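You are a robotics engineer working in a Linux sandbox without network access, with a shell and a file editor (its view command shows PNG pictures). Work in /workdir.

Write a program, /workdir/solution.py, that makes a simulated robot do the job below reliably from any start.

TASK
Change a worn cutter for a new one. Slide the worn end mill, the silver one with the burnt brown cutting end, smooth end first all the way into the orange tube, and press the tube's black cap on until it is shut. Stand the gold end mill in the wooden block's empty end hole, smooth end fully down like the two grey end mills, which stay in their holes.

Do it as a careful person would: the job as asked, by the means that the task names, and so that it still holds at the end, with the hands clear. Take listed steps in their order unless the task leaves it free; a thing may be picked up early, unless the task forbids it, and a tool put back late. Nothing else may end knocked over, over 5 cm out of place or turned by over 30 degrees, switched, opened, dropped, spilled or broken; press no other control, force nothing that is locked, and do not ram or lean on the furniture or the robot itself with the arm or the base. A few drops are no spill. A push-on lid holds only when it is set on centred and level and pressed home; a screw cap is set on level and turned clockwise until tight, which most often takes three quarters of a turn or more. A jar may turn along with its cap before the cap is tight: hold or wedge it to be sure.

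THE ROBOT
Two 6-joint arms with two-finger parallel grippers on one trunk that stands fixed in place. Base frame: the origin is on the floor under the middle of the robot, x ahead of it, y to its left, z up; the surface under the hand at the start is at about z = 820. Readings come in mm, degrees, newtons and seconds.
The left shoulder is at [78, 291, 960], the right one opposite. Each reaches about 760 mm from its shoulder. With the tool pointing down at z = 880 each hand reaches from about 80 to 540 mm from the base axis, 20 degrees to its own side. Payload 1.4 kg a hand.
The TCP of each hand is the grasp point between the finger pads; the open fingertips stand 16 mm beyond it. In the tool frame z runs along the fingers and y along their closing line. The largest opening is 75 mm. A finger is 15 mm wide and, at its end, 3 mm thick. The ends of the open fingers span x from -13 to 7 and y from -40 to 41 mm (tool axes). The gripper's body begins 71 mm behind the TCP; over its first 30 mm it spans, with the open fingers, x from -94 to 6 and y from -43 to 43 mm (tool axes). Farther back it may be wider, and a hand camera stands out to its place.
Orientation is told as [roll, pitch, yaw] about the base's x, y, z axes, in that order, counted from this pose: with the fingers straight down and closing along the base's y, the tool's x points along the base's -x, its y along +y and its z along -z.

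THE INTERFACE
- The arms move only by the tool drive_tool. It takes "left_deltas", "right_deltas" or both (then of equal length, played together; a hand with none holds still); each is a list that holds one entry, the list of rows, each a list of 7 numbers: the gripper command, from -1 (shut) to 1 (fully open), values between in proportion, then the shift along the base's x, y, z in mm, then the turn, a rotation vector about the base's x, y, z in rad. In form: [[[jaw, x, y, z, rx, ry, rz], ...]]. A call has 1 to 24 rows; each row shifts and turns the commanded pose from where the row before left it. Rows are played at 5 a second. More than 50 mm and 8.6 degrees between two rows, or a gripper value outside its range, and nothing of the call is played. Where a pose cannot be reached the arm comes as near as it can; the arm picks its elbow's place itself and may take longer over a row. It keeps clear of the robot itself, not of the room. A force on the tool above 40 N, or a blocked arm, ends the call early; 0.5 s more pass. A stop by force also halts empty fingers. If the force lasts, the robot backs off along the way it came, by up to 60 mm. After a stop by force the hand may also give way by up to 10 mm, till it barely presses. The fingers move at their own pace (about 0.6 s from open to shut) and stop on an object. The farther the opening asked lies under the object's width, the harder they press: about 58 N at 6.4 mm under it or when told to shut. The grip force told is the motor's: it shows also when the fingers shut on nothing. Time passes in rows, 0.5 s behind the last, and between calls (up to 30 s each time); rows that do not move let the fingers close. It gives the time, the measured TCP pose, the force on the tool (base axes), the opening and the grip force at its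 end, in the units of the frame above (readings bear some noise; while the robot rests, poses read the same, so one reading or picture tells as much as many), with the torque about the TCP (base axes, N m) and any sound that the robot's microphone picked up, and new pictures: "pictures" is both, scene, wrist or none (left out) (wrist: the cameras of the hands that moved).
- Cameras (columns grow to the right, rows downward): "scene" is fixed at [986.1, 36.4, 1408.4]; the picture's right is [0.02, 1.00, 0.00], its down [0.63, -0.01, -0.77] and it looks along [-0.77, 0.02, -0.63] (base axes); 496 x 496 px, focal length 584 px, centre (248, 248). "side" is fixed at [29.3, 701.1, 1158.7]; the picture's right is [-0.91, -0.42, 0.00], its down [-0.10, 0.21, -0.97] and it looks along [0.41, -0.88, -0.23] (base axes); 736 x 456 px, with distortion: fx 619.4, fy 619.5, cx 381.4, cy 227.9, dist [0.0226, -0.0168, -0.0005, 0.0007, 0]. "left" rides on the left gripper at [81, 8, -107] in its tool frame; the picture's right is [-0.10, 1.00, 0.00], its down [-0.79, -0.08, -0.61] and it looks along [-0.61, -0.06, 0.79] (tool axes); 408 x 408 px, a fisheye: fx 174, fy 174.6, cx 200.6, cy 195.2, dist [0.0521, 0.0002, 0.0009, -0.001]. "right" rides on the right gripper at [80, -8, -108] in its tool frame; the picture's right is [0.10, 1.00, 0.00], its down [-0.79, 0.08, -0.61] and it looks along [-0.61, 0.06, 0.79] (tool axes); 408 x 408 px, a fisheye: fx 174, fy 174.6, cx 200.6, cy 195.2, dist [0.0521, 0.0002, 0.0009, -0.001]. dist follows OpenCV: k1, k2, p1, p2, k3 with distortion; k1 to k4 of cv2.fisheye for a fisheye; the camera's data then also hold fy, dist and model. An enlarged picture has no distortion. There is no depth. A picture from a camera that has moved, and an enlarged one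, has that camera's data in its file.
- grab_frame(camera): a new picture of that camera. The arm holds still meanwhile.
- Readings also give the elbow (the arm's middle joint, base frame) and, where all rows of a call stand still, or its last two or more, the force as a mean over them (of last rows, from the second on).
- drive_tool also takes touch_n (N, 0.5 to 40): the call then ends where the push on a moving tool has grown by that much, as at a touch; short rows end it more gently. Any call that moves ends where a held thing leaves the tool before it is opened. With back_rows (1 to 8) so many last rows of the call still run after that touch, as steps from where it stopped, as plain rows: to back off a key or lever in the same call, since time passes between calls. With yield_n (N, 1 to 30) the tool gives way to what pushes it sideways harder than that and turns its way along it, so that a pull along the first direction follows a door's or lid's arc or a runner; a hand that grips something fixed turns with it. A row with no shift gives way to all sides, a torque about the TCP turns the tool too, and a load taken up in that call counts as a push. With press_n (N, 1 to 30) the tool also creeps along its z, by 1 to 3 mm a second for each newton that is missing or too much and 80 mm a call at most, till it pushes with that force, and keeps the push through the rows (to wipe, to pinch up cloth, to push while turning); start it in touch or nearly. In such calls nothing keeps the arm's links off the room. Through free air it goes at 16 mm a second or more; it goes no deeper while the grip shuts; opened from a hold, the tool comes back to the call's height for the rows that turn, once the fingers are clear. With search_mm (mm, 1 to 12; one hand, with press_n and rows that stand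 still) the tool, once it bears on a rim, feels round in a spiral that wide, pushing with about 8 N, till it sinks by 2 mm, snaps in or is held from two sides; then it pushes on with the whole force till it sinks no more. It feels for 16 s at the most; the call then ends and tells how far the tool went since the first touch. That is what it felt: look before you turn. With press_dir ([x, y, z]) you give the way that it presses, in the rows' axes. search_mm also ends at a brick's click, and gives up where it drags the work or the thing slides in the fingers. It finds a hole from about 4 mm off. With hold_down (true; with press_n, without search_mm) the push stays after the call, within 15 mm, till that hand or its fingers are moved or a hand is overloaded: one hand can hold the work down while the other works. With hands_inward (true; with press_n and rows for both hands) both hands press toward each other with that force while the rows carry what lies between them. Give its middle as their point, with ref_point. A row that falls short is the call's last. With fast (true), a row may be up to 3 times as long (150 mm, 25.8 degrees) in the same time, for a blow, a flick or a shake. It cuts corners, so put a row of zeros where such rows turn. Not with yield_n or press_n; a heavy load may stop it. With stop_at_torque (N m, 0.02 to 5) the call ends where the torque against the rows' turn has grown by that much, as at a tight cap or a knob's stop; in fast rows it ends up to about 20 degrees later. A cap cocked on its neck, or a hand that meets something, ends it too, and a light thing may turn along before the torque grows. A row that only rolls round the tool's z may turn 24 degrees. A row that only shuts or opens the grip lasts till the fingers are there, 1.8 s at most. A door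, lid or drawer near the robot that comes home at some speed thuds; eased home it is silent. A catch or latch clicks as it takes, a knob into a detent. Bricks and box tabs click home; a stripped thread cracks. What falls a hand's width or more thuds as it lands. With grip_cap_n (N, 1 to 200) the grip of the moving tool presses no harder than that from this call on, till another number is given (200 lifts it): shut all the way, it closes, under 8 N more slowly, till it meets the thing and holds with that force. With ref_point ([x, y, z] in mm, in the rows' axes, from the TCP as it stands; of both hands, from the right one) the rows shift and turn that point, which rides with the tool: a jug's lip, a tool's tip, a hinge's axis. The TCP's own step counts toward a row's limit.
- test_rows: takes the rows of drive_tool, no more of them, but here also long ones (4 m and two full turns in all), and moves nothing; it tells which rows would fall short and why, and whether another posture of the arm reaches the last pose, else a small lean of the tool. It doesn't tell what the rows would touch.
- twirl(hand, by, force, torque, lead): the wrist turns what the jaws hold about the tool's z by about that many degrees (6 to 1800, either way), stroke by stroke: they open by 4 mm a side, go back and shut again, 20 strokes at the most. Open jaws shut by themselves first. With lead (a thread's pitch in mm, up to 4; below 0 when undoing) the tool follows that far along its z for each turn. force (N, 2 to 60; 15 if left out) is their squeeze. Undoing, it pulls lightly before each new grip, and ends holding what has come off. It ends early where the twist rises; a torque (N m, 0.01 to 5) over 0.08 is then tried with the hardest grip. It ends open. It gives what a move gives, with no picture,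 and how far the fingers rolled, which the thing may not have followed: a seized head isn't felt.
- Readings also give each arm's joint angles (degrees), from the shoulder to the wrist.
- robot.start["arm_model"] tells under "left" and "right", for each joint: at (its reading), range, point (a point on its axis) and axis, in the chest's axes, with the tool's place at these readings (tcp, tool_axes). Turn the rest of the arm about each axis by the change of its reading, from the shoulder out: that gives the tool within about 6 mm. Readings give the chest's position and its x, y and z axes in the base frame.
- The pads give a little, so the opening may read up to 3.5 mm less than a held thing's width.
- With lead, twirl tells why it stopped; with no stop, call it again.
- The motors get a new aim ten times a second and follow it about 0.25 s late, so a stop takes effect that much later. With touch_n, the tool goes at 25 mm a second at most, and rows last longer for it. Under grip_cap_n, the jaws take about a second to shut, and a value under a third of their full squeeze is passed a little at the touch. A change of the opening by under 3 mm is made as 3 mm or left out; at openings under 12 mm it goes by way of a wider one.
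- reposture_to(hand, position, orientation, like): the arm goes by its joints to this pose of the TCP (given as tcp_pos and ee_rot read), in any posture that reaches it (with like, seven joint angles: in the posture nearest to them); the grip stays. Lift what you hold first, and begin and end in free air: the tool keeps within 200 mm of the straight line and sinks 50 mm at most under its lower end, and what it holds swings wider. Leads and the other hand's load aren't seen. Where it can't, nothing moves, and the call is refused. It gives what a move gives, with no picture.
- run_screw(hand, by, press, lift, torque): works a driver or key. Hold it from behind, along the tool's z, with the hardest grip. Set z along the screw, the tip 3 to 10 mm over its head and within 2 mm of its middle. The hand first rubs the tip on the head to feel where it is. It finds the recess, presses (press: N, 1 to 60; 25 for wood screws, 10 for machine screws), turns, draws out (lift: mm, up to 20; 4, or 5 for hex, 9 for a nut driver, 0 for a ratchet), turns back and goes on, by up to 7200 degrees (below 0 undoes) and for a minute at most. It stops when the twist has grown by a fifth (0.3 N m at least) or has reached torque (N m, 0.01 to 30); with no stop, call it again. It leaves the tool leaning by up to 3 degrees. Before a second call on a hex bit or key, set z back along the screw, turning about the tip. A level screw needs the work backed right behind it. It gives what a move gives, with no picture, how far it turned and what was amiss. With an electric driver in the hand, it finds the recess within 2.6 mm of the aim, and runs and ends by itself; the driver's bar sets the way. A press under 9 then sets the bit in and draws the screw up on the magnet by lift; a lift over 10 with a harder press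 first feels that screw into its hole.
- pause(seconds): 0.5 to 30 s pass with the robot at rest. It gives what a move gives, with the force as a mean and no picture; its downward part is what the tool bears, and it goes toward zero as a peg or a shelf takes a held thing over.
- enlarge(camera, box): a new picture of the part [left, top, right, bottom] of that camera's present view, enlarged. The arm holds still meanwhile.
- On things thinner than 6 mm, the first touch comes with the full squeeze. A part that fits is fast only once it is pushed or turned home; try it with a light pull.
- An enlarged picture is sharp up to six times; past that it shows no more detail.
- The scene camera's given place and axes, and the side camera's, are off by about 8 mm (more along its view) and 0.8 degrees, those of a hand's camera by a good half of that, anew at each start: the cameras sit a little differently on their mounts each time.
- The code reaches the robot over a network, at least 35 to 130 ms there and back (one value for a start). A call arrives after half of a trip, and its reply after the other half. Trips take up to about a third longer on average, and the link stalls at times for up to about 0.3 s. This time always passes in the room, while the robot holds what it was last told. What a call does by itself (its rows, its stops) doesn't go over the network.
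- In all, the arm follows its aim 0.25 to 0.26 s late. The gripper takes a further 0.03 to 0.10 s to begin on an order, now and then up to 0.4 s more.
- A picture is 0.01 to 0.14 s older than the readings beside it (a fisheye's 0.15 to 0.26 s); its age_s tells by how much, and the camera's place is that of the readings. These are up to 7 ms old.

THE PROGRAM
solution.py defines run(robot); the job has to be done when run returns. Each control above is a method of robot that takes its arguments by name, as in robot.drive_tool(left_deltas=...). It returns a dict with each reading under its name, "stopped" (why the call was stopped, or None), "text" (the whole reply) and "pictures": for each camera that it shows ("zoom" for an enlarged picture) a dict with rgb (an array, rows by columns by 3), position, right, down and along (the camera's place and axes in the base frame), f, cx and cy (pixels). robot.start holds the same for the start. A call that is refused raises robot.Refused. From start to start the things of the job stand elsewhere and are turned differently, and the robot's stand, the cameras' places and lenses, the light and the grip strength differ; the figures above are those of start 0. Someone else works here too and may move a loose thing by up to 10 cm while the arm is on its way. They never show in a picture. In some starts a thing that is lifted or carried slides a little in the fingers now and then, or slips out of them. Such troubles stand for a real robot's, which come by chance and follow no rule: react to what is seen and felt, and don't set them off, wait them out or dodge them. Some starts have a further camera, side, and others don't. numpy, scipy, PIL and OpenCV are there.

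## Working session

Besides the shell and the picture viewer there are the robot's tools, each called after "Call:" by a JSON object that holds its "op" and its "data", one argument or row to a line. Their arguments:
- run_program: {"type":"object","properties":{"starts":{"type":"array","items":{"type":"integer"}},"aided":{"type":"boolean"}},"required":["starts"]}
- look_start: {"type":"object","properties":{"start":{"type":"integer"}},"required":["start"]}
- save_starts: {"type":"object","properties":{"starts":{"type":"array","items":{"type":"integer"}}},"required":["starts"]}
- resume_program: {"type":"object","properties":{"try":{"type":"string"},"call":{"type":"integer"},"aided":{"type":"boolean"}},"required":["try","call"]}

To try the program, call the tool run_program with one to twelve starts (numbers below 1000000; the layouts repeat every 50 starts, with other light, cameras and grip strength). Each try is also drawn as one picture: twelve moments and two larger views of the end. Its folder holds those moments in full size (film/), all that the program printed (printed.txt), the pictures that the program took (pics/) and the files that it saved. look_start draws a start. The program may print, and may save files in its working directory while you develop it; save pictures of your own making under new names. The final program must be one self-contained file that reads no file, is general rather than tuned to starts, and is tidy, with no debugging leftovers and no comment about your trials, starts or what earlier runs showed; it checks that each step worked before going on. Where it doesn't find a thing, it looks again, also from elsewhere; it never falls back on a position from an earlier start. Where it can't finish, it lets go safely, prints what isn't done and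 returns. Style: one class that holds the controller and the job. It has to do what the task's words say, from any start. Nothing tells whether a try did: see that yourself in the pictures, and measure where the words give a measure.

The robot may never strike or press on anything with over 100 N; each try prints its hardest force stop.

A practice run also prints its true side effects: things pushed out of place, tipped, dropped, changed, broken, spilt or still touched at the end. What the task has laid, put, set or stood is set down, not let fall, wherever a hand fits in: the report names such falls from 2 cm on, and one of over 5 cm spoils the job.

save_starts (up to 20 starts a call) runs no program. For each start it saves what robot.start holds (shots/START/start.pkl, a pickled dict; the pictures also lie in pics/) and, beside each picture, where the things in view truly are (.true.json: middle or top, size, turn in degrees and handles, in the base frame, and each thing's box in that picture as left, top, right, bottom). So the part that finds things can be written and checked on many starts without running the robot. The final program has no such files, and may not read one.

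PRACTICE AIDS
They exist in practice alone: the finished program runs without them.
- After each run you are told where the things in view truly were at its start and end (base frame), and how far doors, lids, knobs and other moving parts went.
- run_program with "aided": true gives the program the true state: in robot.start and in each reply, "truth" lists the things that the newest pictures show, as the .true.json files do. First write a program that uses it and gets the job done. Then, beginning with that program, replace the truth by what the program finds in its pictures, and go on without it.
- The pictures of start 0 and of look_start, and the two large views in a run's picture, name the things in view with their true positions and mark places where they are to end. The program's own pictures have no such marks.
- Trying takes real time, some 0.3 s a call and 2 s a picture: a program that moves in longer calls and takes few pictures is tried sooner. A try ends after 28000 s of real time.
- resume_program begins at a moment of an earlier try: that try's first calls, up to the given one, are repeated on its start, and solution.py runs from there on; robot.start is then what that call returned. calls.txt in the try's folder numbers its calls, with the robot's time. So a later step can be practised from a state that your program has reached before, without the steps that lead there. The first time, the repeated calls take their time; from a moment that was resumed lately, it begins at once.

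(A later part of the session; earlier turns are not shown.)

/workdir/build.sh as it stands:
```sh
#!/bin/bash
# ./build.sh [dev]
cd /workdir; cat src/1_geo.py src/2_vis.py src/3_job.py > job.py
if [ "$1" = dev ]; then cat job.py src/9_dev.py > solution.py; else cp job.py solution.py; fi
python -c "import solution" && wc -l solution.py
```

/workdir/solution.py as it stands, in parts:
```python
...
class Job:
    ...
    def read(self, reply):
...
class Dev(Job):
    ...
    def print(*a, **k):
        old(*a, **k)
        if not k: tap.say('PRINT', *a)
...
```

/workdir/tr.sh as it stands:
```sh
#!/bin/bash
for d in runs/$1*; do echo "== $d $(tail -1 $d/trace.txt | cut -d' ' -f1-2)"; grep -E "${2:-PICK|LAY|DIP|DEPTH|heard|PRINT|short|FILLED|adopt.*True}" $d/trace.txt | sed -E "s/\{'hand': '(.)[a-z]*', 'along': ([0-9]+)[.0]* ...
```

Call:
{"op": "run_program", "data": {
  "starts": [285,72,400,405,412,418,421,424,429,433,436,438]
}}

```text
start 285: the program ran to its end; ended at 657 s after 369 calls; force stops 0; side effects: none; picture: runs/041_start285/film.png
truly, at the start (base frame, mm): worn 12 mm end mill middle [344.0, 100.0, 826.0], turned -90.0 degrees; tube top [437.0, -112.0, 824.0], turned 26.0 degrees; end mill tube middle [437.0, -112.0, 866.0], turned 26.0 degrees; 12 mm end mill middle [459.0, 150.0, 826.0], turned -90.0 degrees; fourth block hole top [620.0, 63.0, 828.0], turned -90.0 degrees; tube cap middle [360.0, 10.0, 829.0], turned -90.0 degrees; collet middle [626.0, -140.0, 844.0], turned -90.0 degrees; collet middle [626.0, -192.0, 844.0], turned -90.0 degrees; collet middle [626.0, -244.0, 844.0], turned -90.0 degrees; 12 mm end mill middle [620.0, 101.0, 869.0], turned -50.0 degrees; 12 mm end mill middle [620.0, 177.0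, 869.0], turned -90.0 degrees; collet tray middle [650.0, -190.0, 829.0], turned -88.0 degrees; end mill block middle [620.0, 120.0, 838.0], turned -90.0 degrees; tool holder middle [362.0, 503.0, 1087.0], turned -90.0 degrees; collet middle [676.0, -140.0, 844.0], turned -90.0 degrees; collet nut middle [620.0, 320.0, 927.0], turned -90.0 degrees
truly, at the end (base frame, mm): worn 12 mm end mill middle [434.0, -113.0, 865.0], turned -139.0 degrees; tube top [435.0, -113.0, 824.0], turned 26.0 degrees; end mill tube middle [435.0, -113.0, 866.0], turned 26.0 degrees; 12 mm end mill middle [619.0, 62.0, 869.0], turned 157.0 degrees; fourth block hole top [620.0, 63.0, 828.0], turned -90.0 degrees; tool holder middle [362.0, 503.0, 1087.0], turned -90.0 degrees; tool holder middle [449.0, 511.0, 1082.0], turned -90.0 degrees; tool holder middle [554.0, 517.0, 1090.0], turned -90.0 degrees; tube cap middle [435.0, -113.0, 906.0], turned -108.0 degrees
truly, parts that move: bench scale tare button slides from 0 (shut) to 2 (open) mm: -0 at the start, -0 to -0 on the way, -0 at the end; measure button slides from 0 (shut) to 4 (open) mm: -0 at the start, -0 to -0 on the way, -0 at the end; runout button slides from 0 (shut) to 4 (open) mm: -0 at the start, -0 to -0 on the way, -0 at the end; cool button slides from 0 (shut) to 4 (open) mm: -0 at the start, -0 to -0 on the way, -0 at the end; main switch turns from 0 (shut) to 90 (open) degrees: 90 at the start, 90 to 90 on the way, 90 at the end
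Setback: the fingers have lost the worn.
Setback: the fingers have lost the gold.
Done.

start 72: the program ran to its end; ended at 577 s after 321 calls; force stops 0; side effects: none; picture: runs/041_start72/film.png
truly, at the start (base frame, mm): worn 12 mm end mill middle [444.0, 50.0, 826.0], turned -90.0 degrees; tube top [545.0, 29.0, 824.0], turned 62.0 degrees; end mill tube middle [545.0, 29.0, 866.0], turned 62.0 degrees; 12 mm end mill middle [559.0, 100.0, 826.0], turned -90.0 degrees; fourth block hole top [720.0, 13.0, 828.0], turned -90.0 degrees; tube cap middle [460.0, -40.0, 829.0], turned -90.0 degrees; tool holder middle [462.0, 453.0, 1087.0], turned -90.0 degrees
truly, at the end (base frame, mm): worn 12 mm end mill middle [543.0, 31.0, 865.0], turned 74.0 degrees; tube top [543.0, 30.0, 824.0], turned 62.0 degrees; end mill tube middle [543.0, 30.0, 866.0], turned 62.0 degrees; 12 mm end mill middle [720.0, 13.0, 869.0], turned 81.0 degrees; fourth block hole top [720.0, 13.0, 828.0], turned -90.0 degrees
truly, parts that move: bench scale tare button slides from 0 (shut) to 2 (open) mm: -0 at the start, -0 to -0 on the way, -0 at the end
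Setback: the fingers have lost the gold.
Done.

start 400: the program ran to its end; ended at 632 s after 363 calls; force stops 0; side effects: none; picture: runs/041_start400/film.png
truly, at the start (base frame, mm): worn 12 mm end mill middle [344.0, 100.0, 826.0], turned -90.0 degrees; tube top [487.0, 61.0, 824.0], turned -115.0 degrees; end mill tube middle [487.0, 61.0, 866.0], turned -115.0 degrees; 12 mm end mill middle [459.0, 150.0, 826.0], turned -90.0 degrees; fourth block hole top [620.0, 63.0, 828.0], turned -90.0 degrees; tube cap middle [360.0, 10.0, 829.0], turned -90.0 degrees; tool holder middle [362.0, 503.0, 1087.0], turned -90.0 degrees; 12 mm end mill middle [620.0, 177.0, 869.0], turned -90.0 degrees; 12 mm end mill middle [620.0, 101.0, 869.0], turned -50.0 degrees; collet nut middle [620.0, 320.0, 927.0], turned -90.0 degrees; tool holder middle [449.0, 511.0, 1082.0], turned -90.0 degrees; end mill block middle [620.0, 120.0, 838.0], turned -90.0 degrees; collet chuck middle [620.0, 320.0, 882.0], turned -90.0 degrees; collet middle [626.0, -140.0, 844.0], turned -90.0 degrees; collet middle [626.0, -192.0, 844.0], turned -90.0 degrees; tool holder middle [554.0, 517.0, 1090.0], turned -90.0 degrees
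truly, at the end (base frame, mm): worn 12 mm end mill middle [489.0, 60.0, 865.0], turned 130.0 degrees; tube top [487.0, 60.0, 824.0], turned -113.0 degrees; end mill tube middle [487.0, 60.0, 866.0], turned -113.0 degrees; 12 mm end mill middle [620.0, 62.0, 869.0], turned 7.0 degrees; fourth block hole top [620.0, 63.0, 828.0], turned -90.0 degrees; tool holder middle [362.0, 503.0, 1087.0], turned -90.0 degrees; tool holder middle [449.0, 511.0, 1082.0], turned -90.0 degrees; tool holder middle [554.0, 517.0, 1090.0], turned -90.0 degrees
truly, parts that move: bench scale tare button slides from 0 (shut) to 2 (open) mm: -0 at the start, -0 to -0 on the way, -0 at the end; main switch turns from 0 (shut) to 90 (open) degrees: 90 at the start, 90 to 90 on the way, 90 at the end; clamp switch turns from 0 (shut) to 90 (open) degrees: 0 at the start, 0 to 0 on the way, 0 at the end
Done.

start 405: the program ran to its end; ended at 482 s after 273 calls; force stops 0; side effects: none; picture: runs/041_start405/film.png
truly, at the start (base frame, mm): worn 12 mm end mill middle [444.0, 50.0, 826.0], turned -90.0 degrees; tube top [450.0, -104.0, 824.0], turned -123.0 degrees; end mill tube middle [450.0, -104.0, 866.0], turned -123.0 degrees; 12 mm end mill middle [558.0, 100.0, 826.0], turned -90.0 degrees; fourth block hole top [720.0, 13.0, 828.0], turned -90.0 degrees; tool holder middle [462.0, 453.0, 1087.0], turned -90.0 degrees; tool holder middle [549.0, 461.0, 1082.0], turned -90.0 degrees; tube cap middle [460.0, -40.0, 829.0], turned -90.0 degrees; tool holder middle [654.0, 467.0, 1090.0], turned -90.0 degrees
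truly, at the end (base frame, mm): worn 12 mm end mill middle [447.0, -105.0, 865.0], turned 133.0 degrees; tube top [449.0, -103.0, 824.0], turned -123.0 degrees; end mill tube middle [448.0, -103.0, 866.0], turned -123.0 degrees; 12 mm end mill middle [721.0, 14.0, 869.0], turned 102.0 degrees; fourth block hole top [720.0, 13.0, 828.0], turned -90.0 degrees; tool holder middle [462.0, 453.0, 1087.0], turned -90.0 degrees; tool holder middle [549.0, 461.0, 1082.0], turned -90.0 degrees; tube cap middle [448.0, -103.0, 906.0], turned -84.0 degrees
truly, parts that move: bench scale tare button slides from 0 (shut) to 2 (open) mm: -0 at the start, -0 to -0 on the way, -0 at the end
Done.

start 412: the program ran to its end; ended at 568 s after 315 calls; force stops 0; side effects: none; picture: runs/041_start412/film.png
truly, at the start (base frame, mm): worn 12 mm end mill middle [444.0, 50.0, 826.0], turned -90.0 degrees; tube top [468.0, -163.0, 824.0], turned 69.0 degrees; end mill tube middle [468.0, -163.0, 866.0], turned 69.0 degrees; 12 mm end mill middle [559.0, 100.0, 826.0], turned -90.0 degrees; fourth block hole top [720.0, 13.0, 828.0], turned -90.0 degrees; tool holder middle [462.0, 453.0, 1087.0], turned -90.0 degrees; tool holder middle [549.0, 461.0, 1082.0], turned -90.0 degrees; tube cap middle [460.0, -40.0, 829.0], turned -90.0 degrees; tool holder middle [654.0, 467.0, 1090.0], turned -90.0 degrees
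truly, at the end (base frame, mm): worn 12 mm end mill middle [466.0, -164.0, 865.0], turned 122.0 degrees; tube top [467.0, -164.0, 824.0], turned 69.0 degrees; end mill tube middle [467.0, -164.0, 866.0], turned 69.0 degrees; 12 mm end mill middle [722.0, 13.0, 869.0], turned 98.0 degrees; fourth block hole top [720.0, 13.0, 828.0], turned -90.0 degrees; tube cap middle [467.0, -164.0, 906.0], turned -104.0 degrees; tool holder middle [462.0, 453.0, 1087.0], turned -90.0 degrees; tool holder middle [549.0, 461.0, 1082.0], turned -90.0 degrees; 12 mm end mill middle [720.0, 127.0, 869.0], turned -90.0 degrees; 12 mm end mill middle [720.0, 51.0, 869.0], turned -50.0 degrees; collet nut middle [720.0, 270.0, 927.0], turned -90.0 degrees; end mill block middle [720.0, 70.0, 838.0], turned -90.0 degrees
truly, parts that move: bench scale tare button slides from 0 (shut) to 2 (open) mm: -0 at the start, -0 to -0 on the way, -0 at the end
Setback: the gold cannot be brought to the block.
Done.

start 418: the program ran to its end; ended at 482 s after 274 calls; force stops 0; side effects: none; picture: runs/041_start418/film.png
truly, at the start (base frame, mm): worn 12 mm end mill middle [394.0, 50.0, 826.0], turned -90.0 degrees; tube top [499.0, -24.0, 824.0], turned 178.0 degrees; end mill tube middle [499.0, -24.0, 866.0], turned 178.0 degrees; 12 mm end mill middle [509.0, 100.0, 826.0], turned -90.0 degrees; fourth block hole top [670.0, 13.0, 828.0], turned -90.0 degrees; tool holder middle [412.0, 453.0, 1087.0], turned -90.0 degrees; tool holder middle [499.0, 461.0, 1082.0], turned -90.0 degrees; tube cap middle [410.0, -40.0, 829.0], turned -90.0 degrees; tool holder middle [604.0, 467.0, 1090.0], turned -90.0 degrees
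truly, at the end (base frame, mm): worn 12 mm end mill middle [492.0, -29.0, 865.0], turned 136.0 degrees; tube top [494.0, -28.0, 824.0], turned 178.0 degrees; end mill tube middle [494.0, -28.0, 866.0], turned 178.0 degrees; 12 mm end mill middle [671.0, 13.0, 869.0], turned 98.0 degrees; fourth block hole top [670.0, 13.0, 828.0], turned -90.0 degrees; tool holder middle [412.0, 453.0, 1087.0], turned -90.0 degrees; tool holder middle [499.0, 461.0, 1082.0], turned -90.0 degrees; tool holder middle [604.0, 467.0, 1090.0], turned -90.0 degrees
truly, parts that move: bench scale tare button slides from 0 (shut) to 2 (open) mm: -0 at the start, -0 to -0 on the way, -0 at the end
Done.

start 421: the program ran to its end; ended at 664 s after 333 calls; force stops 0; side effects: none; picture: runs/041_start421/film.png
truly, at the start (base frame, mm): worn 12 mm end mill middle [444.0, 100.0, 826.0], turned -90.0 degrees; tube top [434.0, -65.0, 824.0], turned 51.0 degrees; end mill tube middle [434.0, -65.0, 866.0], turned 51.0 degrees; 12 mm end mill middle [559.0, 150.0, 826.0], turned -90.0 degrees; fourth block hole top [720.0, 63.0, 828.0], turned -90.0 degrees; tube cap middle [460.0, 10.0, 829.0], turned -90.0 degrees; tool holder middle [462.0, 503.0, 1087.0], turned -90.0 degrees; tool holder middle [549.0, 511.0, 1082.0], turned -90.0 degrees
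truly, at the end (base frame, mm): worn 12 mm end mill middle [434.0, -65.0, 865.0], turned 62.0 degrees; tube top [434.0, -65.0, 824.0], turned 52.0 degrees; end mill tube middle [434.0, -65.0, 866.0], turned 52.0 degrees; 12 mm end mill middle [722.0, 61.0, 869.0], turned 106.0 degrees; fourth block hole top [720.0, 63.0, 828.0], turned -90.0 degrees; tool holder middle [462.0, 503.0, 1087.0], turned -90.0 degrees; tool holder middle [549.0, 511.0, 1082.0], turned -90.0 degrees
truly, parts that move: bench scale tare button slides from 0 (shut) to 2 (open) mm: -0 at the start, -0 to -0 on the way, -0 at the end
Done.

start 424: the program ran to its end; ended at 486 s after 276 calls; force stops 0; side effects: none; picture: runs/041_start424/film.png
truly, at the start (base frame, mm): worn 12 mm end mill middle [394.0, 50.0, 826.0], turned -90.0 degrees; tube top [480.0, -97.0, 824.0], turned -82.0 degrees; end mill tube middle [480.0, -97.0, 866.0], turned -82.0 degrees; 12 mm end mill middle [508.0, 100.0, 826.0], turned -90.0 degrees; fourth block hole top [670.0, 13.0, 828.0], turned -90.0 degrees; tube cap middle [410.0, -40.0, 829.0], turned -90.0 degrees; tool holder middle [412.0, 453.0, 1087.0], turned -90.0 degrees; tool holder middle [499.0, 461.0, 1082.0], turned -90.0 degrees; 12 mm end mill middle [670.0, 127.0, 869.0], turned -90.0 degrees; 12 mm end mill middle [670.0, 51.0, 869.0], turned -50.0 degrees
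truly, at the end (base frame, mm): worn 12 mm end mill middle [478.0, -99.0, 865.0], turned 130.0 degrees; tube top [479.0, -98.0, 824.0], turned -82.0 degrees; end mill tube middle [479.0, -98.0, 866.0], turned -82.0 degrees; 12 mm end mill middle [669.0, 14.0, 869.0], turned 162.0 degrees; fourth block hole top [670.0, 13.0, 828.0], turned -90.0 degrees; tool holder middle [412.0, 453.0, 1087.0], turned -90.0 degrees; tool holder middle [499.0, 461.0, 1082.0], turned -90.0 degrees; tool holder middle [604.0, 467.0, 1090.0], turned -90.0 degrees; tube cap middle [479.0, -98.0, 906.0], turned -94.0 degrees
truly, parts that move: bench scale tare button slides from 0 (shut) to 2 (open) mm: -0 at the start, -0 to -0 on the way, -0 at the end
Done.

start 429: the program ran to its end; ended at 704 s after 418 calls; force stops 0; side effects: none; picture: runs/041_start429/film.png
truly, at the start (base frame, mm): worn 12 mm end mill middle [344.0, 50.0, 826.0], turned -90.0 degrees; tube top [471.0, -21.0, 824.0], turned -113.0 degrees; end mill tube middle [471.0, -21.0, 866.0], turned -113.0 degrees; 12 mm end mill middle [459.0, 100.0, 826.0], turned -90.0 degrees; fourth block hole top [620.0, 13.0, 828.0], turned -90.0 degrees; tube cap middle [360.0, -40.0, 829.0], turned -90.0 degrees; tool holder middle [362.0, 453.0, 1087.0], turned -90.0 degrees; collet middle [626.0, -190.0, 844.0], turned -90.0 degrees; collet middle [626.0, -242.0, 844.0], turned -90.0 degrees; 12 mm end mill middle [620.0, 127.0, 869.0], turned -90.0 degrees; tool holder middle [449.0, 461.0, 1082.0], turned -90.0 degrees; 12 mm end mill middle [620.0, 51.0, 869.0], turned -50.0 degrees; collet middle [626.0, -294.0, 844.0], turned -90.0 degrees; collet nut middle [620.0, 270.0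, 927.0], turned -90.0 degrees; end mill block middle [620.0, 70.0, 838.0], turned -90.0 degrees; collet tray middle [650.0, -240.0, 829.0], turned -88.0 degrees
truly, at the end (base frame, mm): worn 12 mm end mill middle [470.0, -19.0, 865.0], turned 141.0 degrees; tube top [472.0, -20.0, 824.0], turned -112.0 degrees; end mill tube middle [472.0, -20.0, 866.0], turned -112.0 degrees; 12 mm end mill middle [620.0, 13.0, 869.0], turned 124.0 degrees; fourth block hole top [620.0, 13.0, 828.0], turned -90.0 degrees; tool holder middle [362.0, 453.0, 1087.0], turned -90.0 degrees; tool holder middle [449.0, 461.0, 1082.0], turned -90.0 degrees; tool holder middle [554.0, 467.0, 1090.0], turned -90.0 degrees
truly, parts that move: bench scale tare button slides from 0 (shut) to 2 (open) mm: -0 at the start, -0 to -0 on the way, -0 at the end; measure button slides from 0 (shut) to 4 (open) mm: -0 at the start, -0 to -0 on the way, -0 at the end; runout button slides from 0 (shut) to 4 (open) mm: -0 at the start, -0 to -0 on the way, -0 at the end; main switch turns from 0 (shut) to 90 (open) degrees: 90 at the start, 90 to 90 on the way, 90 at the end
Done.

start 433: the program ran to its end; ended at 447 s after 262 calls; force stops 0; side effects: none; picture: runs/041_start433/film.png
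truly, at the start (base frame, mm): worn 12 mm end mill middle [394.0, 100.0, 826.0], turned -90.0 degrees; tube top [474.0, -15.0, 824.0], turned -146.0 degrees; end mill tube middle [474.0, -15.0, 866.0], turned -146.0 degrees; 12 mm end mill middle [509.0, 150.0, 826.0], turned -90.0 degrees; fourth block hole top [670.0, 63.0, 828.0], turned -90.0 degrees; tube cap middle [410.0, 10.0, 829.0], turned -90.0 degrees; tool holder middle [412.0, 503.0, 1087.0], turned -90.0 degrees; tool holder middle [499.0, 511.0, 1082.0], turned -90.0 degrees; 12 mm end mill middle [670.0, 177.0, 869.0], turned -90.0 degrees; 12 mm end mill middle [670.0, 101.0, 869.0], turned -50.0 degrees; collet nut middle [670.0, 320.0, 927.0], turned -90.0 degrees; end mill block middle [670.0, 120.0, 838.0], turned -90.0 degrees; collet chuck middle [670.0, 320.0, 882.0], turned -90.0 degrees
truly, at the end (base frame, mm): worn 12 mm end mill middle [474.0, -12.0, 865.0], turned 68.0 degrees; tube top [473.0, -14.0, 824.0], turned -147.0 degrees; end mill tube middle [474.0, -14.0, 866.0], turned -147.0 degrees; 12 mm end mill middle [670.0, 63.0, 869.0], turned 103.0 degrees; fourth block hole top [670.0, 63.0, 828.0], turned -90.0 degrees; tool holder middle [412.0, 503.0, 1087.0], turned -90.0 degrees; tool holder middle [499.0, 511.0, 1082.0], turned -90.0 degrees; tool holder middle [604.0, 517.0, 1090.0], turned -90.0 degrees
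truly, parts that move: bench scale tare button slides from 0 (shut) to 2 (open) mm: -0 at the start, -0 to -0 on the way, -0 at the end; measure button slides from 0 (shut) to 4 (open) mm: -0 at the start, -0 to -0 on the way, -0 at the end
Done.

start 436: the program ran to its end; ended at 569 s after 317 calls; force stops 0; side effects: none; picture: runs/041_start436/film.png
truly, at the start (base frame, mm): worn 12 mm end mill middle [394.0, 50.0, 826.0], turned -90.0 degrees; tube top [506.0, -19.0, 824.0], turned -144.0 degrees; end mill tube middle [506.0, -19.0, 866.0], turned -144.0 degrees; 12 mm end mill middle [509.0, 100.0, 826.0], turned -90.0 degrees; fourth block hole top [670.0, 13.0, 828.0], turned -90.0 degrees; tool holder middle [412.0, 453.0, 1087.0], turned -90.0 degrees; tool holder middle [499.0, 461.0, 1082.0], turned -90.0 degrees; tube cap middle [410.0, -40.0, 829.0], turned -90.0 degrees; tool holder middle [604.0, 467.0, 1090.0], turned -90.0 degrees
truly, at the end (base frame, mm): worn 12 mm end mill middle [505.0, -21.0, 865.0], turned 138.0 degrees; tube top [505.0, -19.0, 824.0], turned -144.0 degrees; end mill tube middle [505.0, -19.0, 866.0], turned -144.0 degrees; 12 mm end mill middle [671.0, 12.0, 869.0], turned 24.0 degrees; fourth block hole top [670.0, 13.0, 828.0], turned -90.0 degrees; tool holder middle [412.0, 453.0, 1087.0], turned -90.0 degrees
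truly, parts that move: bench scale tare button slides from 0 (shut) to 2 (open) mm: -0 at the start, -0 to -0 on the way, -0 at the end; measure button slides from 0 (shut) to 4 (open) mm: -0 at the start, -0 to -0 on the way, -0 at the end; runout button slides from 0 (shut) to 4 (open) mm: -0 at the start, -0 to -0 on the way, -0 at the end; main switch turns from 0 (shut) to 90 (open) degrees: 90 at the start, 90 to 90 on the way, 90 at the end; print button slides from 0 (shut) to 4 (open) mm: -0 at the start, -0 to -0 on the way, -0 at the end; clamp switch turns from 0 (shut) to 90 (open) degrees: 0 at the start, 0 to 0 on the way, 0 at the end
Setback: the fingers have lost the gold.
Done.

start 438: the program ran to its end; ended at 470 s after 260 calls; force stops 0; side effects: none; picture: runs/041_start438/film.png
truly, at the start (base frame, mm): worn 12 mm end mill middle [394.0, 50.0, 826.0], turned -90.0 degrees; tube top [504.0, -63.0, 824.0], turned -20.0 degrees; end mill tube middle [504.0, -63.0, 866.0], turned -20.0 degrees; 12 mm end mill middle [509.0, 100.0, 826.0], turned -90.0 degrees; fourth block hole top [670.0, 13.0, 828.0], turned -90.0 degrees; tube cap middle [410.0, -40.0, 829.0], turned -90.0 degrees; tool holder middle [412.0, 453.0, 1087.0], turned -90.0 degrees; collet middle [676.0, -190.0, 844.0], turned -90.0 degrees; collet middle [676.0, -242.0, 844.0], turned -90.0 degrees; tool holder middle [499.0, 461.0, 1082.0], turned -90.0 degrees; collet middle [676.0, -294.0, 844.0], turned -90.0 degrees
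truly, at the end (base frame, mm): worn 12 mm end mill middle [502.0, -66.0, 865.0], turned 128.0 degrees; tube top [503.0, -63.0, 824.0], turned -21.0 degrees; end mill tube middle [503.0, -64.0, 866.0], turned -21.0 degrees; 12 mm end mill middle [671.0, 14.0, 869.0], turned 163.0 degrees; fourth block hole top [670.0, 13.0, 828.0], turned -90.0 degrees; tool holder middle [412.0, 453.0, 1087.0], turned -90.0 degrees; tool holder middle [499.0, 461.0, 1082.0], turned -90.0 degrees
truly, parts that move: bench scale tare button slides from 0 (shut) to 2 (open) mm: -0 at the start, -0 to -0 on the way, -0 at the end
Done.
```

```bash
cd /workdir && cp -r src old/src_v7; for n in 429 400 412 421; do ./tr.sh 041_start$n "PICK|LAY|DIP|DEPTH|heard|PRINT|adopt.*True|picked False" 50 | sed -E 's/\[1[0-9]\] adopt[^;]*;//g'; done; grep -E "MEASURE|DIP|trim" runs/041_start429/trace.txt | sed -E 's/ +/ /g; s/held.*\] (True|False)/\1/' | cut -c1-90 | sed -n 1,45p | tr '\n' ';'
```

```text
== runs/041_start429 [418 704s]
[37] PICK worn l 42 180 22 0 e15.2;[48] LAY [430.7 41. 826. ] 165;[56] PICK worn r 80 0 -30 0 e15.1;[101] DIP worn True [-0.7 0.2 -7.1];[114] PICK cap r 0 45 20 0 e12.8;[155] DIP cap False [ 0.8 -0.3 -1. ];[181] DIP cap False [1. 0.5 0.5];[207] DIP cap False [ 1.6 0.8 -0.8];[234] DIP cap False [ 2.1 0.9 -0.5];[256] DIP cap False [ 1.6 1.5 -0.6];[281] DIP cap False [ 1.7 1.6 -0.8];[315] DIP cap True [ -1.7 -0.6 -12.8];[322] ['heard: snap'];[331] DEPTH cap 14.37 [-0. -0.2 77.6] 0.3;[331] PICK gold l 42 180 34 0 e15.0;[345] LAY [496.7 38. 826. ] 150;[353] PICK gold r 75 0 -25 0 e12.7;[402] DIP gold True [-1.2 -0.2 -8.2];[411] DEPTH gold 26.52 [-57. -0.2 9.5] 0.3;[418] PRINT Done.;
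== runs/041_start400 [363 632s]
[37] PICK worn l 42 180 12 0 e15.2;[48] LAY [417.5 93.8 826. ] 166;[56] PICK worn r 80 0 -30 0 e14.9;[101] DIP worn True [-0.8 -0.3 -7. ];[115] PICK cap l 0 -45 28 0 e13.3;[159] DIP cap False [ 3.1 -2.2 -1.8];[190] DIP cap True [ -1.8 1.5 -12. ];[198] ['heard: snap'];[207] DEPTH cap 14.79 [ 0.4 0.1 77.2] 0.3;[207] PICK gold l 42 180 34 0 e14.6;[218] adopt scene gold True [449.6 161.2 825.9] -> [513.5 117.4 825.9] 176;[219] picked False 25.8;[219] PICK gold l 5 180 22 0 e6.1;[230] LAY [467.4 161.4 826. ] 176;[243] PICK gold r 75 0 -30 0 e11.8;[294] DIP gold False [ 0. -0.9 -2.7];[313] DIP gold False [-1.6 -0.2 -1. ];[345] DIP gold True [-0.8 0.4 -5.4];[356] DEPTH gold 27.25 [-57.8 0. 8.8] 0.2;[363] PRINT Done.;
== runs/041_start412 [315 568s]
[35] PICK worn l 42 180 34 0 e15.2;[48] LAY [577. -22.1 826. ] 150;[59] PICK worn r 80 0 -30 0 e15.2;[102] DIP worn True [-1. -1.7 -6.6];[115] PICK cap r 0 30 20 0 e14.5;[155] DIP cap True [ -1.8 -0.4 -11.8];[162] ['heard: snap'];[171] DEPTH cap 14.37 [-0. -0. 77.6] 0.2;[171] PICK gold l 42 180 34 0 e15.0;[183] LAY [561.4 -24.4 826. ] 149;[192] PICK gold r 75 0 -20 0 e7.9;[228] PRINT Setback: the gold cannot be brought to the block.;[232] LAY [565.6 -20.7 826. ] 150;[249] PICK gold r 75 0 -20 0 e7.7;[295] DIP gold True [-0.3 -0.6 -6.1];[304] DEPTH gold 27.21 [-56.8 -1.2 8.8] 0.1;[315] PRINT Done.;
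== runs/041_start421 [333 664s]
[34] adopt scene worn True [447.4 105.7 826. ] -> [557.1 144.2 826. ] 162;[35] adopt scene worn True [447.4 105.7 826. ] -> [557.1 144.3 826. ] 162;[42] PICK worn l 42 180 34 0 e15.2;[53] LAY [545.1 26.5 826. ] 90;[61] PICK worn l 80 0 -20 0 e15.2;[104] DIP worn True [-0.5 1.7 -7. ];[117] PICK cap l 0 -75 28 0 e12.8;[196] DIP cap False [ 3.2 -3. -0.5];[227] DIP cap True [ -0.1 1.2 -11.4];[234] ['heard: snap'];[243] DEPTH cap 14.39 [-0.1 -0.2 77.6] 0.2;[243] PICK gold l 42 180 34 0 e15.2;[257] LAY [592.4 202.8 826. ] -133;[266] PICK gold l 75 0 -20 0 e8.1;[319] DIP gold True [-0.7 0.7 -6.9];[327] DEPTH gold 27.35 [-58.4 -0.9 8.6] 0.6;[333] PRINT Done.;
[88 171s] MEASURE landing [0.15, -3.52] h 19.6 slant 1.5 True;[92 175s] MEASURE landing [-0.56, -0.98] h 9.6 slant 1.3 True;[101 186s] DIP worn True [-0.7 0.2 -7.1];[138 250s] MEASURE landing [0.91, -0.0] h 17.3 slant 2.8 True;[142 254s] MEASURE landing [-0.37, -0.46] h 9.8 slant 0.9 True;[143 258s] trim 1 [-0.06, 0.28];[146 258s] MEASURE landing [0.19, -0.02] h 9.6 slant 0.7 True;[155 268s] DIP cap False [ 0.8 -0.3 -1. ];[162 279s] MEASURE landing [-0.63, -0.61] h 1.4 slant 0.5 True;[164 286s] trim 2 [-0.15, 0.08];[167 286s] MEASURE landing [-0.22, -0.52] h 6.7 slant 1.0 True;[170 297s] trim 3 [0.25, 0.11];[173 297s] MEASURE landing [-0.2, 0.23] h 9.2 slant 1.0 True;[181 306s] DIP cap False [1. 0.5 0.5];[186 311s] MEASURE landing [1.16, 0.2] h 10.0 slant 1.1 True;[188 318s] trim 2 [0.27, -0.09];[191 318s] MEASURE landing [0.43, -0.33] h 11.7 slant 1.2 True;[194 329s] trim 3 [-0.12, 0.01];[197 329s] MEASURE landing [0.58, -0.01] h 12.4 slant 1.3 True;[198 333s] trim 1 [-0.1, -0.15];[207 342s] DIP cap False [ 1.6 0.8 -0.8];[214 353s] MEASURE landing [-0.31, -1.54] h 7.7 slant 0.8 True;[218 367s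] trim 4 [1.03, -0.1];[221 367s] MEASURE landing [1.2, -0.25] h 7.5 slant 1.1 True;[224 378s] trim 3 [0.99, -0.17];[227 378s] MEASURE landing [0.76, 0.13] h 7.0 slant 1.1 True;[234 386s] DIP cap False [ 2.1 0.9 -0.5];[241 397s] MEASURE landing [0.79, 0.04] h 9.2 slant 1.4 True;[245 411s] trim 4 [0.17, 0.63];[248 411s] MEASURE landing [0.29, 0.93] h 7.5 slant 1.2 True;[256 420s] DIP cap False [ 1.6 1.5 -0.6];[261 425s] MEASURE landing [0.42, -0.1] h 8.0 slant 1.1 True;[269 452s] trim 8 [-0.56, 0.67];[272 452s] MEASURE landing [-0.51, 0.82] h 10.4 slant 1.1 True;[281 462s] DIP cap False [ 1.7 1.6 -0.8];[288 473s] MEASURE landing [0.31, -2.59] h 6.5 slant 0.7 True;[299 510s] trim 11 [-0.81, -0.67];[302 510s] MEASURE landing [-0.99, -0.86] h 9.1 slant 0.6 True;[304 517s] trim 2 [-0.64, -0.38];[307 517s] MEASURE landing [-0.88, -0.17] h 11.3 slant 0.8 True;[315 526s] DIP cap True [ -1.7 -0.6 -12.8];[386 656s] MEASURE landing [1.27, -1.24] h 19.7 slant 2.5 True;[390 661s] MEASURE landing [2.3, -0.81] h 11.3 slant 1.2 True;[391 666s] trim 1 [-0.02, 0.26];[394 666s] MEASURE landing [-0.12, 0.24] h 10.9 slant 0.8 True;
```

```bash
cd /workdir && cat runs/03[3-9]*/printed.txt runs/04*/printed.txt | sort | uniq -c | sort -rn | cut -c1-130 | head -24; ./build.sh; python -m pyflakes solution.py 2>&1 | head; awk 'length>120' solution.py | wc -l; grep -n "#" solution.py | cut -c1-150; python - <<'E'
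import ast,re
s=open('/workdir/solution.py').read(); t=ast.parse(s)
names=[n.name for n in ast.walk(t) if isinstance(n,(ast.FunctionDef,ast.ClassDef))]+[x.id for n in t.body if isinstance(n,ast.Assign) for g in n.targets for x in ast.walk(g) if isinstance(x,ast.Name)]
print('unused',[n for n in names if len(re.findall(r'\b'+n+r'\b',s))<2])
E
```

```text
     90 Done.
     30 Setback: the fingers have lost the worn.
     29 Setback: the fingers have lost the gold.
      7 Setback: no hand can get at the gold.
      6 _pickle.PicklingError: Can't pickle <class '<run_path>.Grip'>: import of module '<run_path>' failed
      6 Traceback (most recent call last):
      6 Setback: not found on the bench: worn.
      6   File "solution.py", line 1726, in run
      6   File "<frozen runpy>", line 88, in _run_code
      6   File "<frozen runpy>", line 203, in _run_module_as_main
      6     ~~~~~~~~~~~^^^^^^^^^^^^^^^^^^^^^^^^^^^^^^^^^^^^^^^^^^^^^^^^^^^^^^^^^^^^^^^^^^^^^^^^^^^^^^^^^^^^^^^^^^^
      6     pickle.dump(dict(start=tap.start, log=tap.log, moves=Dev.moves, fits=Dev.fits), open('log.pkl', 'wb'))
      5 Setback: the cap did not snap shut.
      3 Setback: the fingers did not get the worn.
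      2 Not done: stowing the worn end mill in the tube; shutting the tube; standing the gold end mill in the block.
      1 Setback: the worn has shifted in the fingers.
      1 Setback: the right camera does not see its fingers.
      1 Setback: the left hand did not get where it was sent.
      1 Setback: the gold cannot be brought to the block.
      1 Setback: the fingers did not get the gold.
      1 Not done: standing the gold end mill in the block.
1680 solution.py
python3.13: No module named pyflakes
0
16:# The arms. Stiffness is in N m per degree; play is how far a joint's true angle wanders about its reading.
25:# A hand in its tool's axes: the fingers' ends, and boxes round the body, rail, wrist, camera bar and camera.
32:# The bench and the things. A thing's own frame has its origin in its foot (a mill's smooth end) and z along it.
35:RACK = np.array([[300.0, 340.0, TABLE], [1000.0, 900.0, 1190.0]])  # The room that the tool rack may take up.
47:# How the colour inside an edge differs from the colour outside it.
50:# The share of a body's outline that has to be found in a picture.
389:    if kind == 'tube':  # A white label may cover it above its foot.
509:    # ----- What is known: the filter's state -----
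634:    # ----- Looking -----
724:            # Blur and shadows shift and swell the whole outline a little, which says nothing about the pose.
819:        # The sighting only gives the outline its start, so the covariance is left for the outline to narrow.
877:        # The first thing sets the camera for the rest. If several then fail, it was the wrong one to begin with.
914:            # The camera's place is least sure along its view.
964:    # ----- Moving -----
1087:    # ----- Planning -----
1244:    # ----- Handling -----
1588:    # ----- The job -----
1606:        # The bench is taken to begin where the nearest thing does.
1613:        # The mill's last drop would rock the light tube, so the fingers' ends hold its rim down meanwhile.
unused ['__init__']
```

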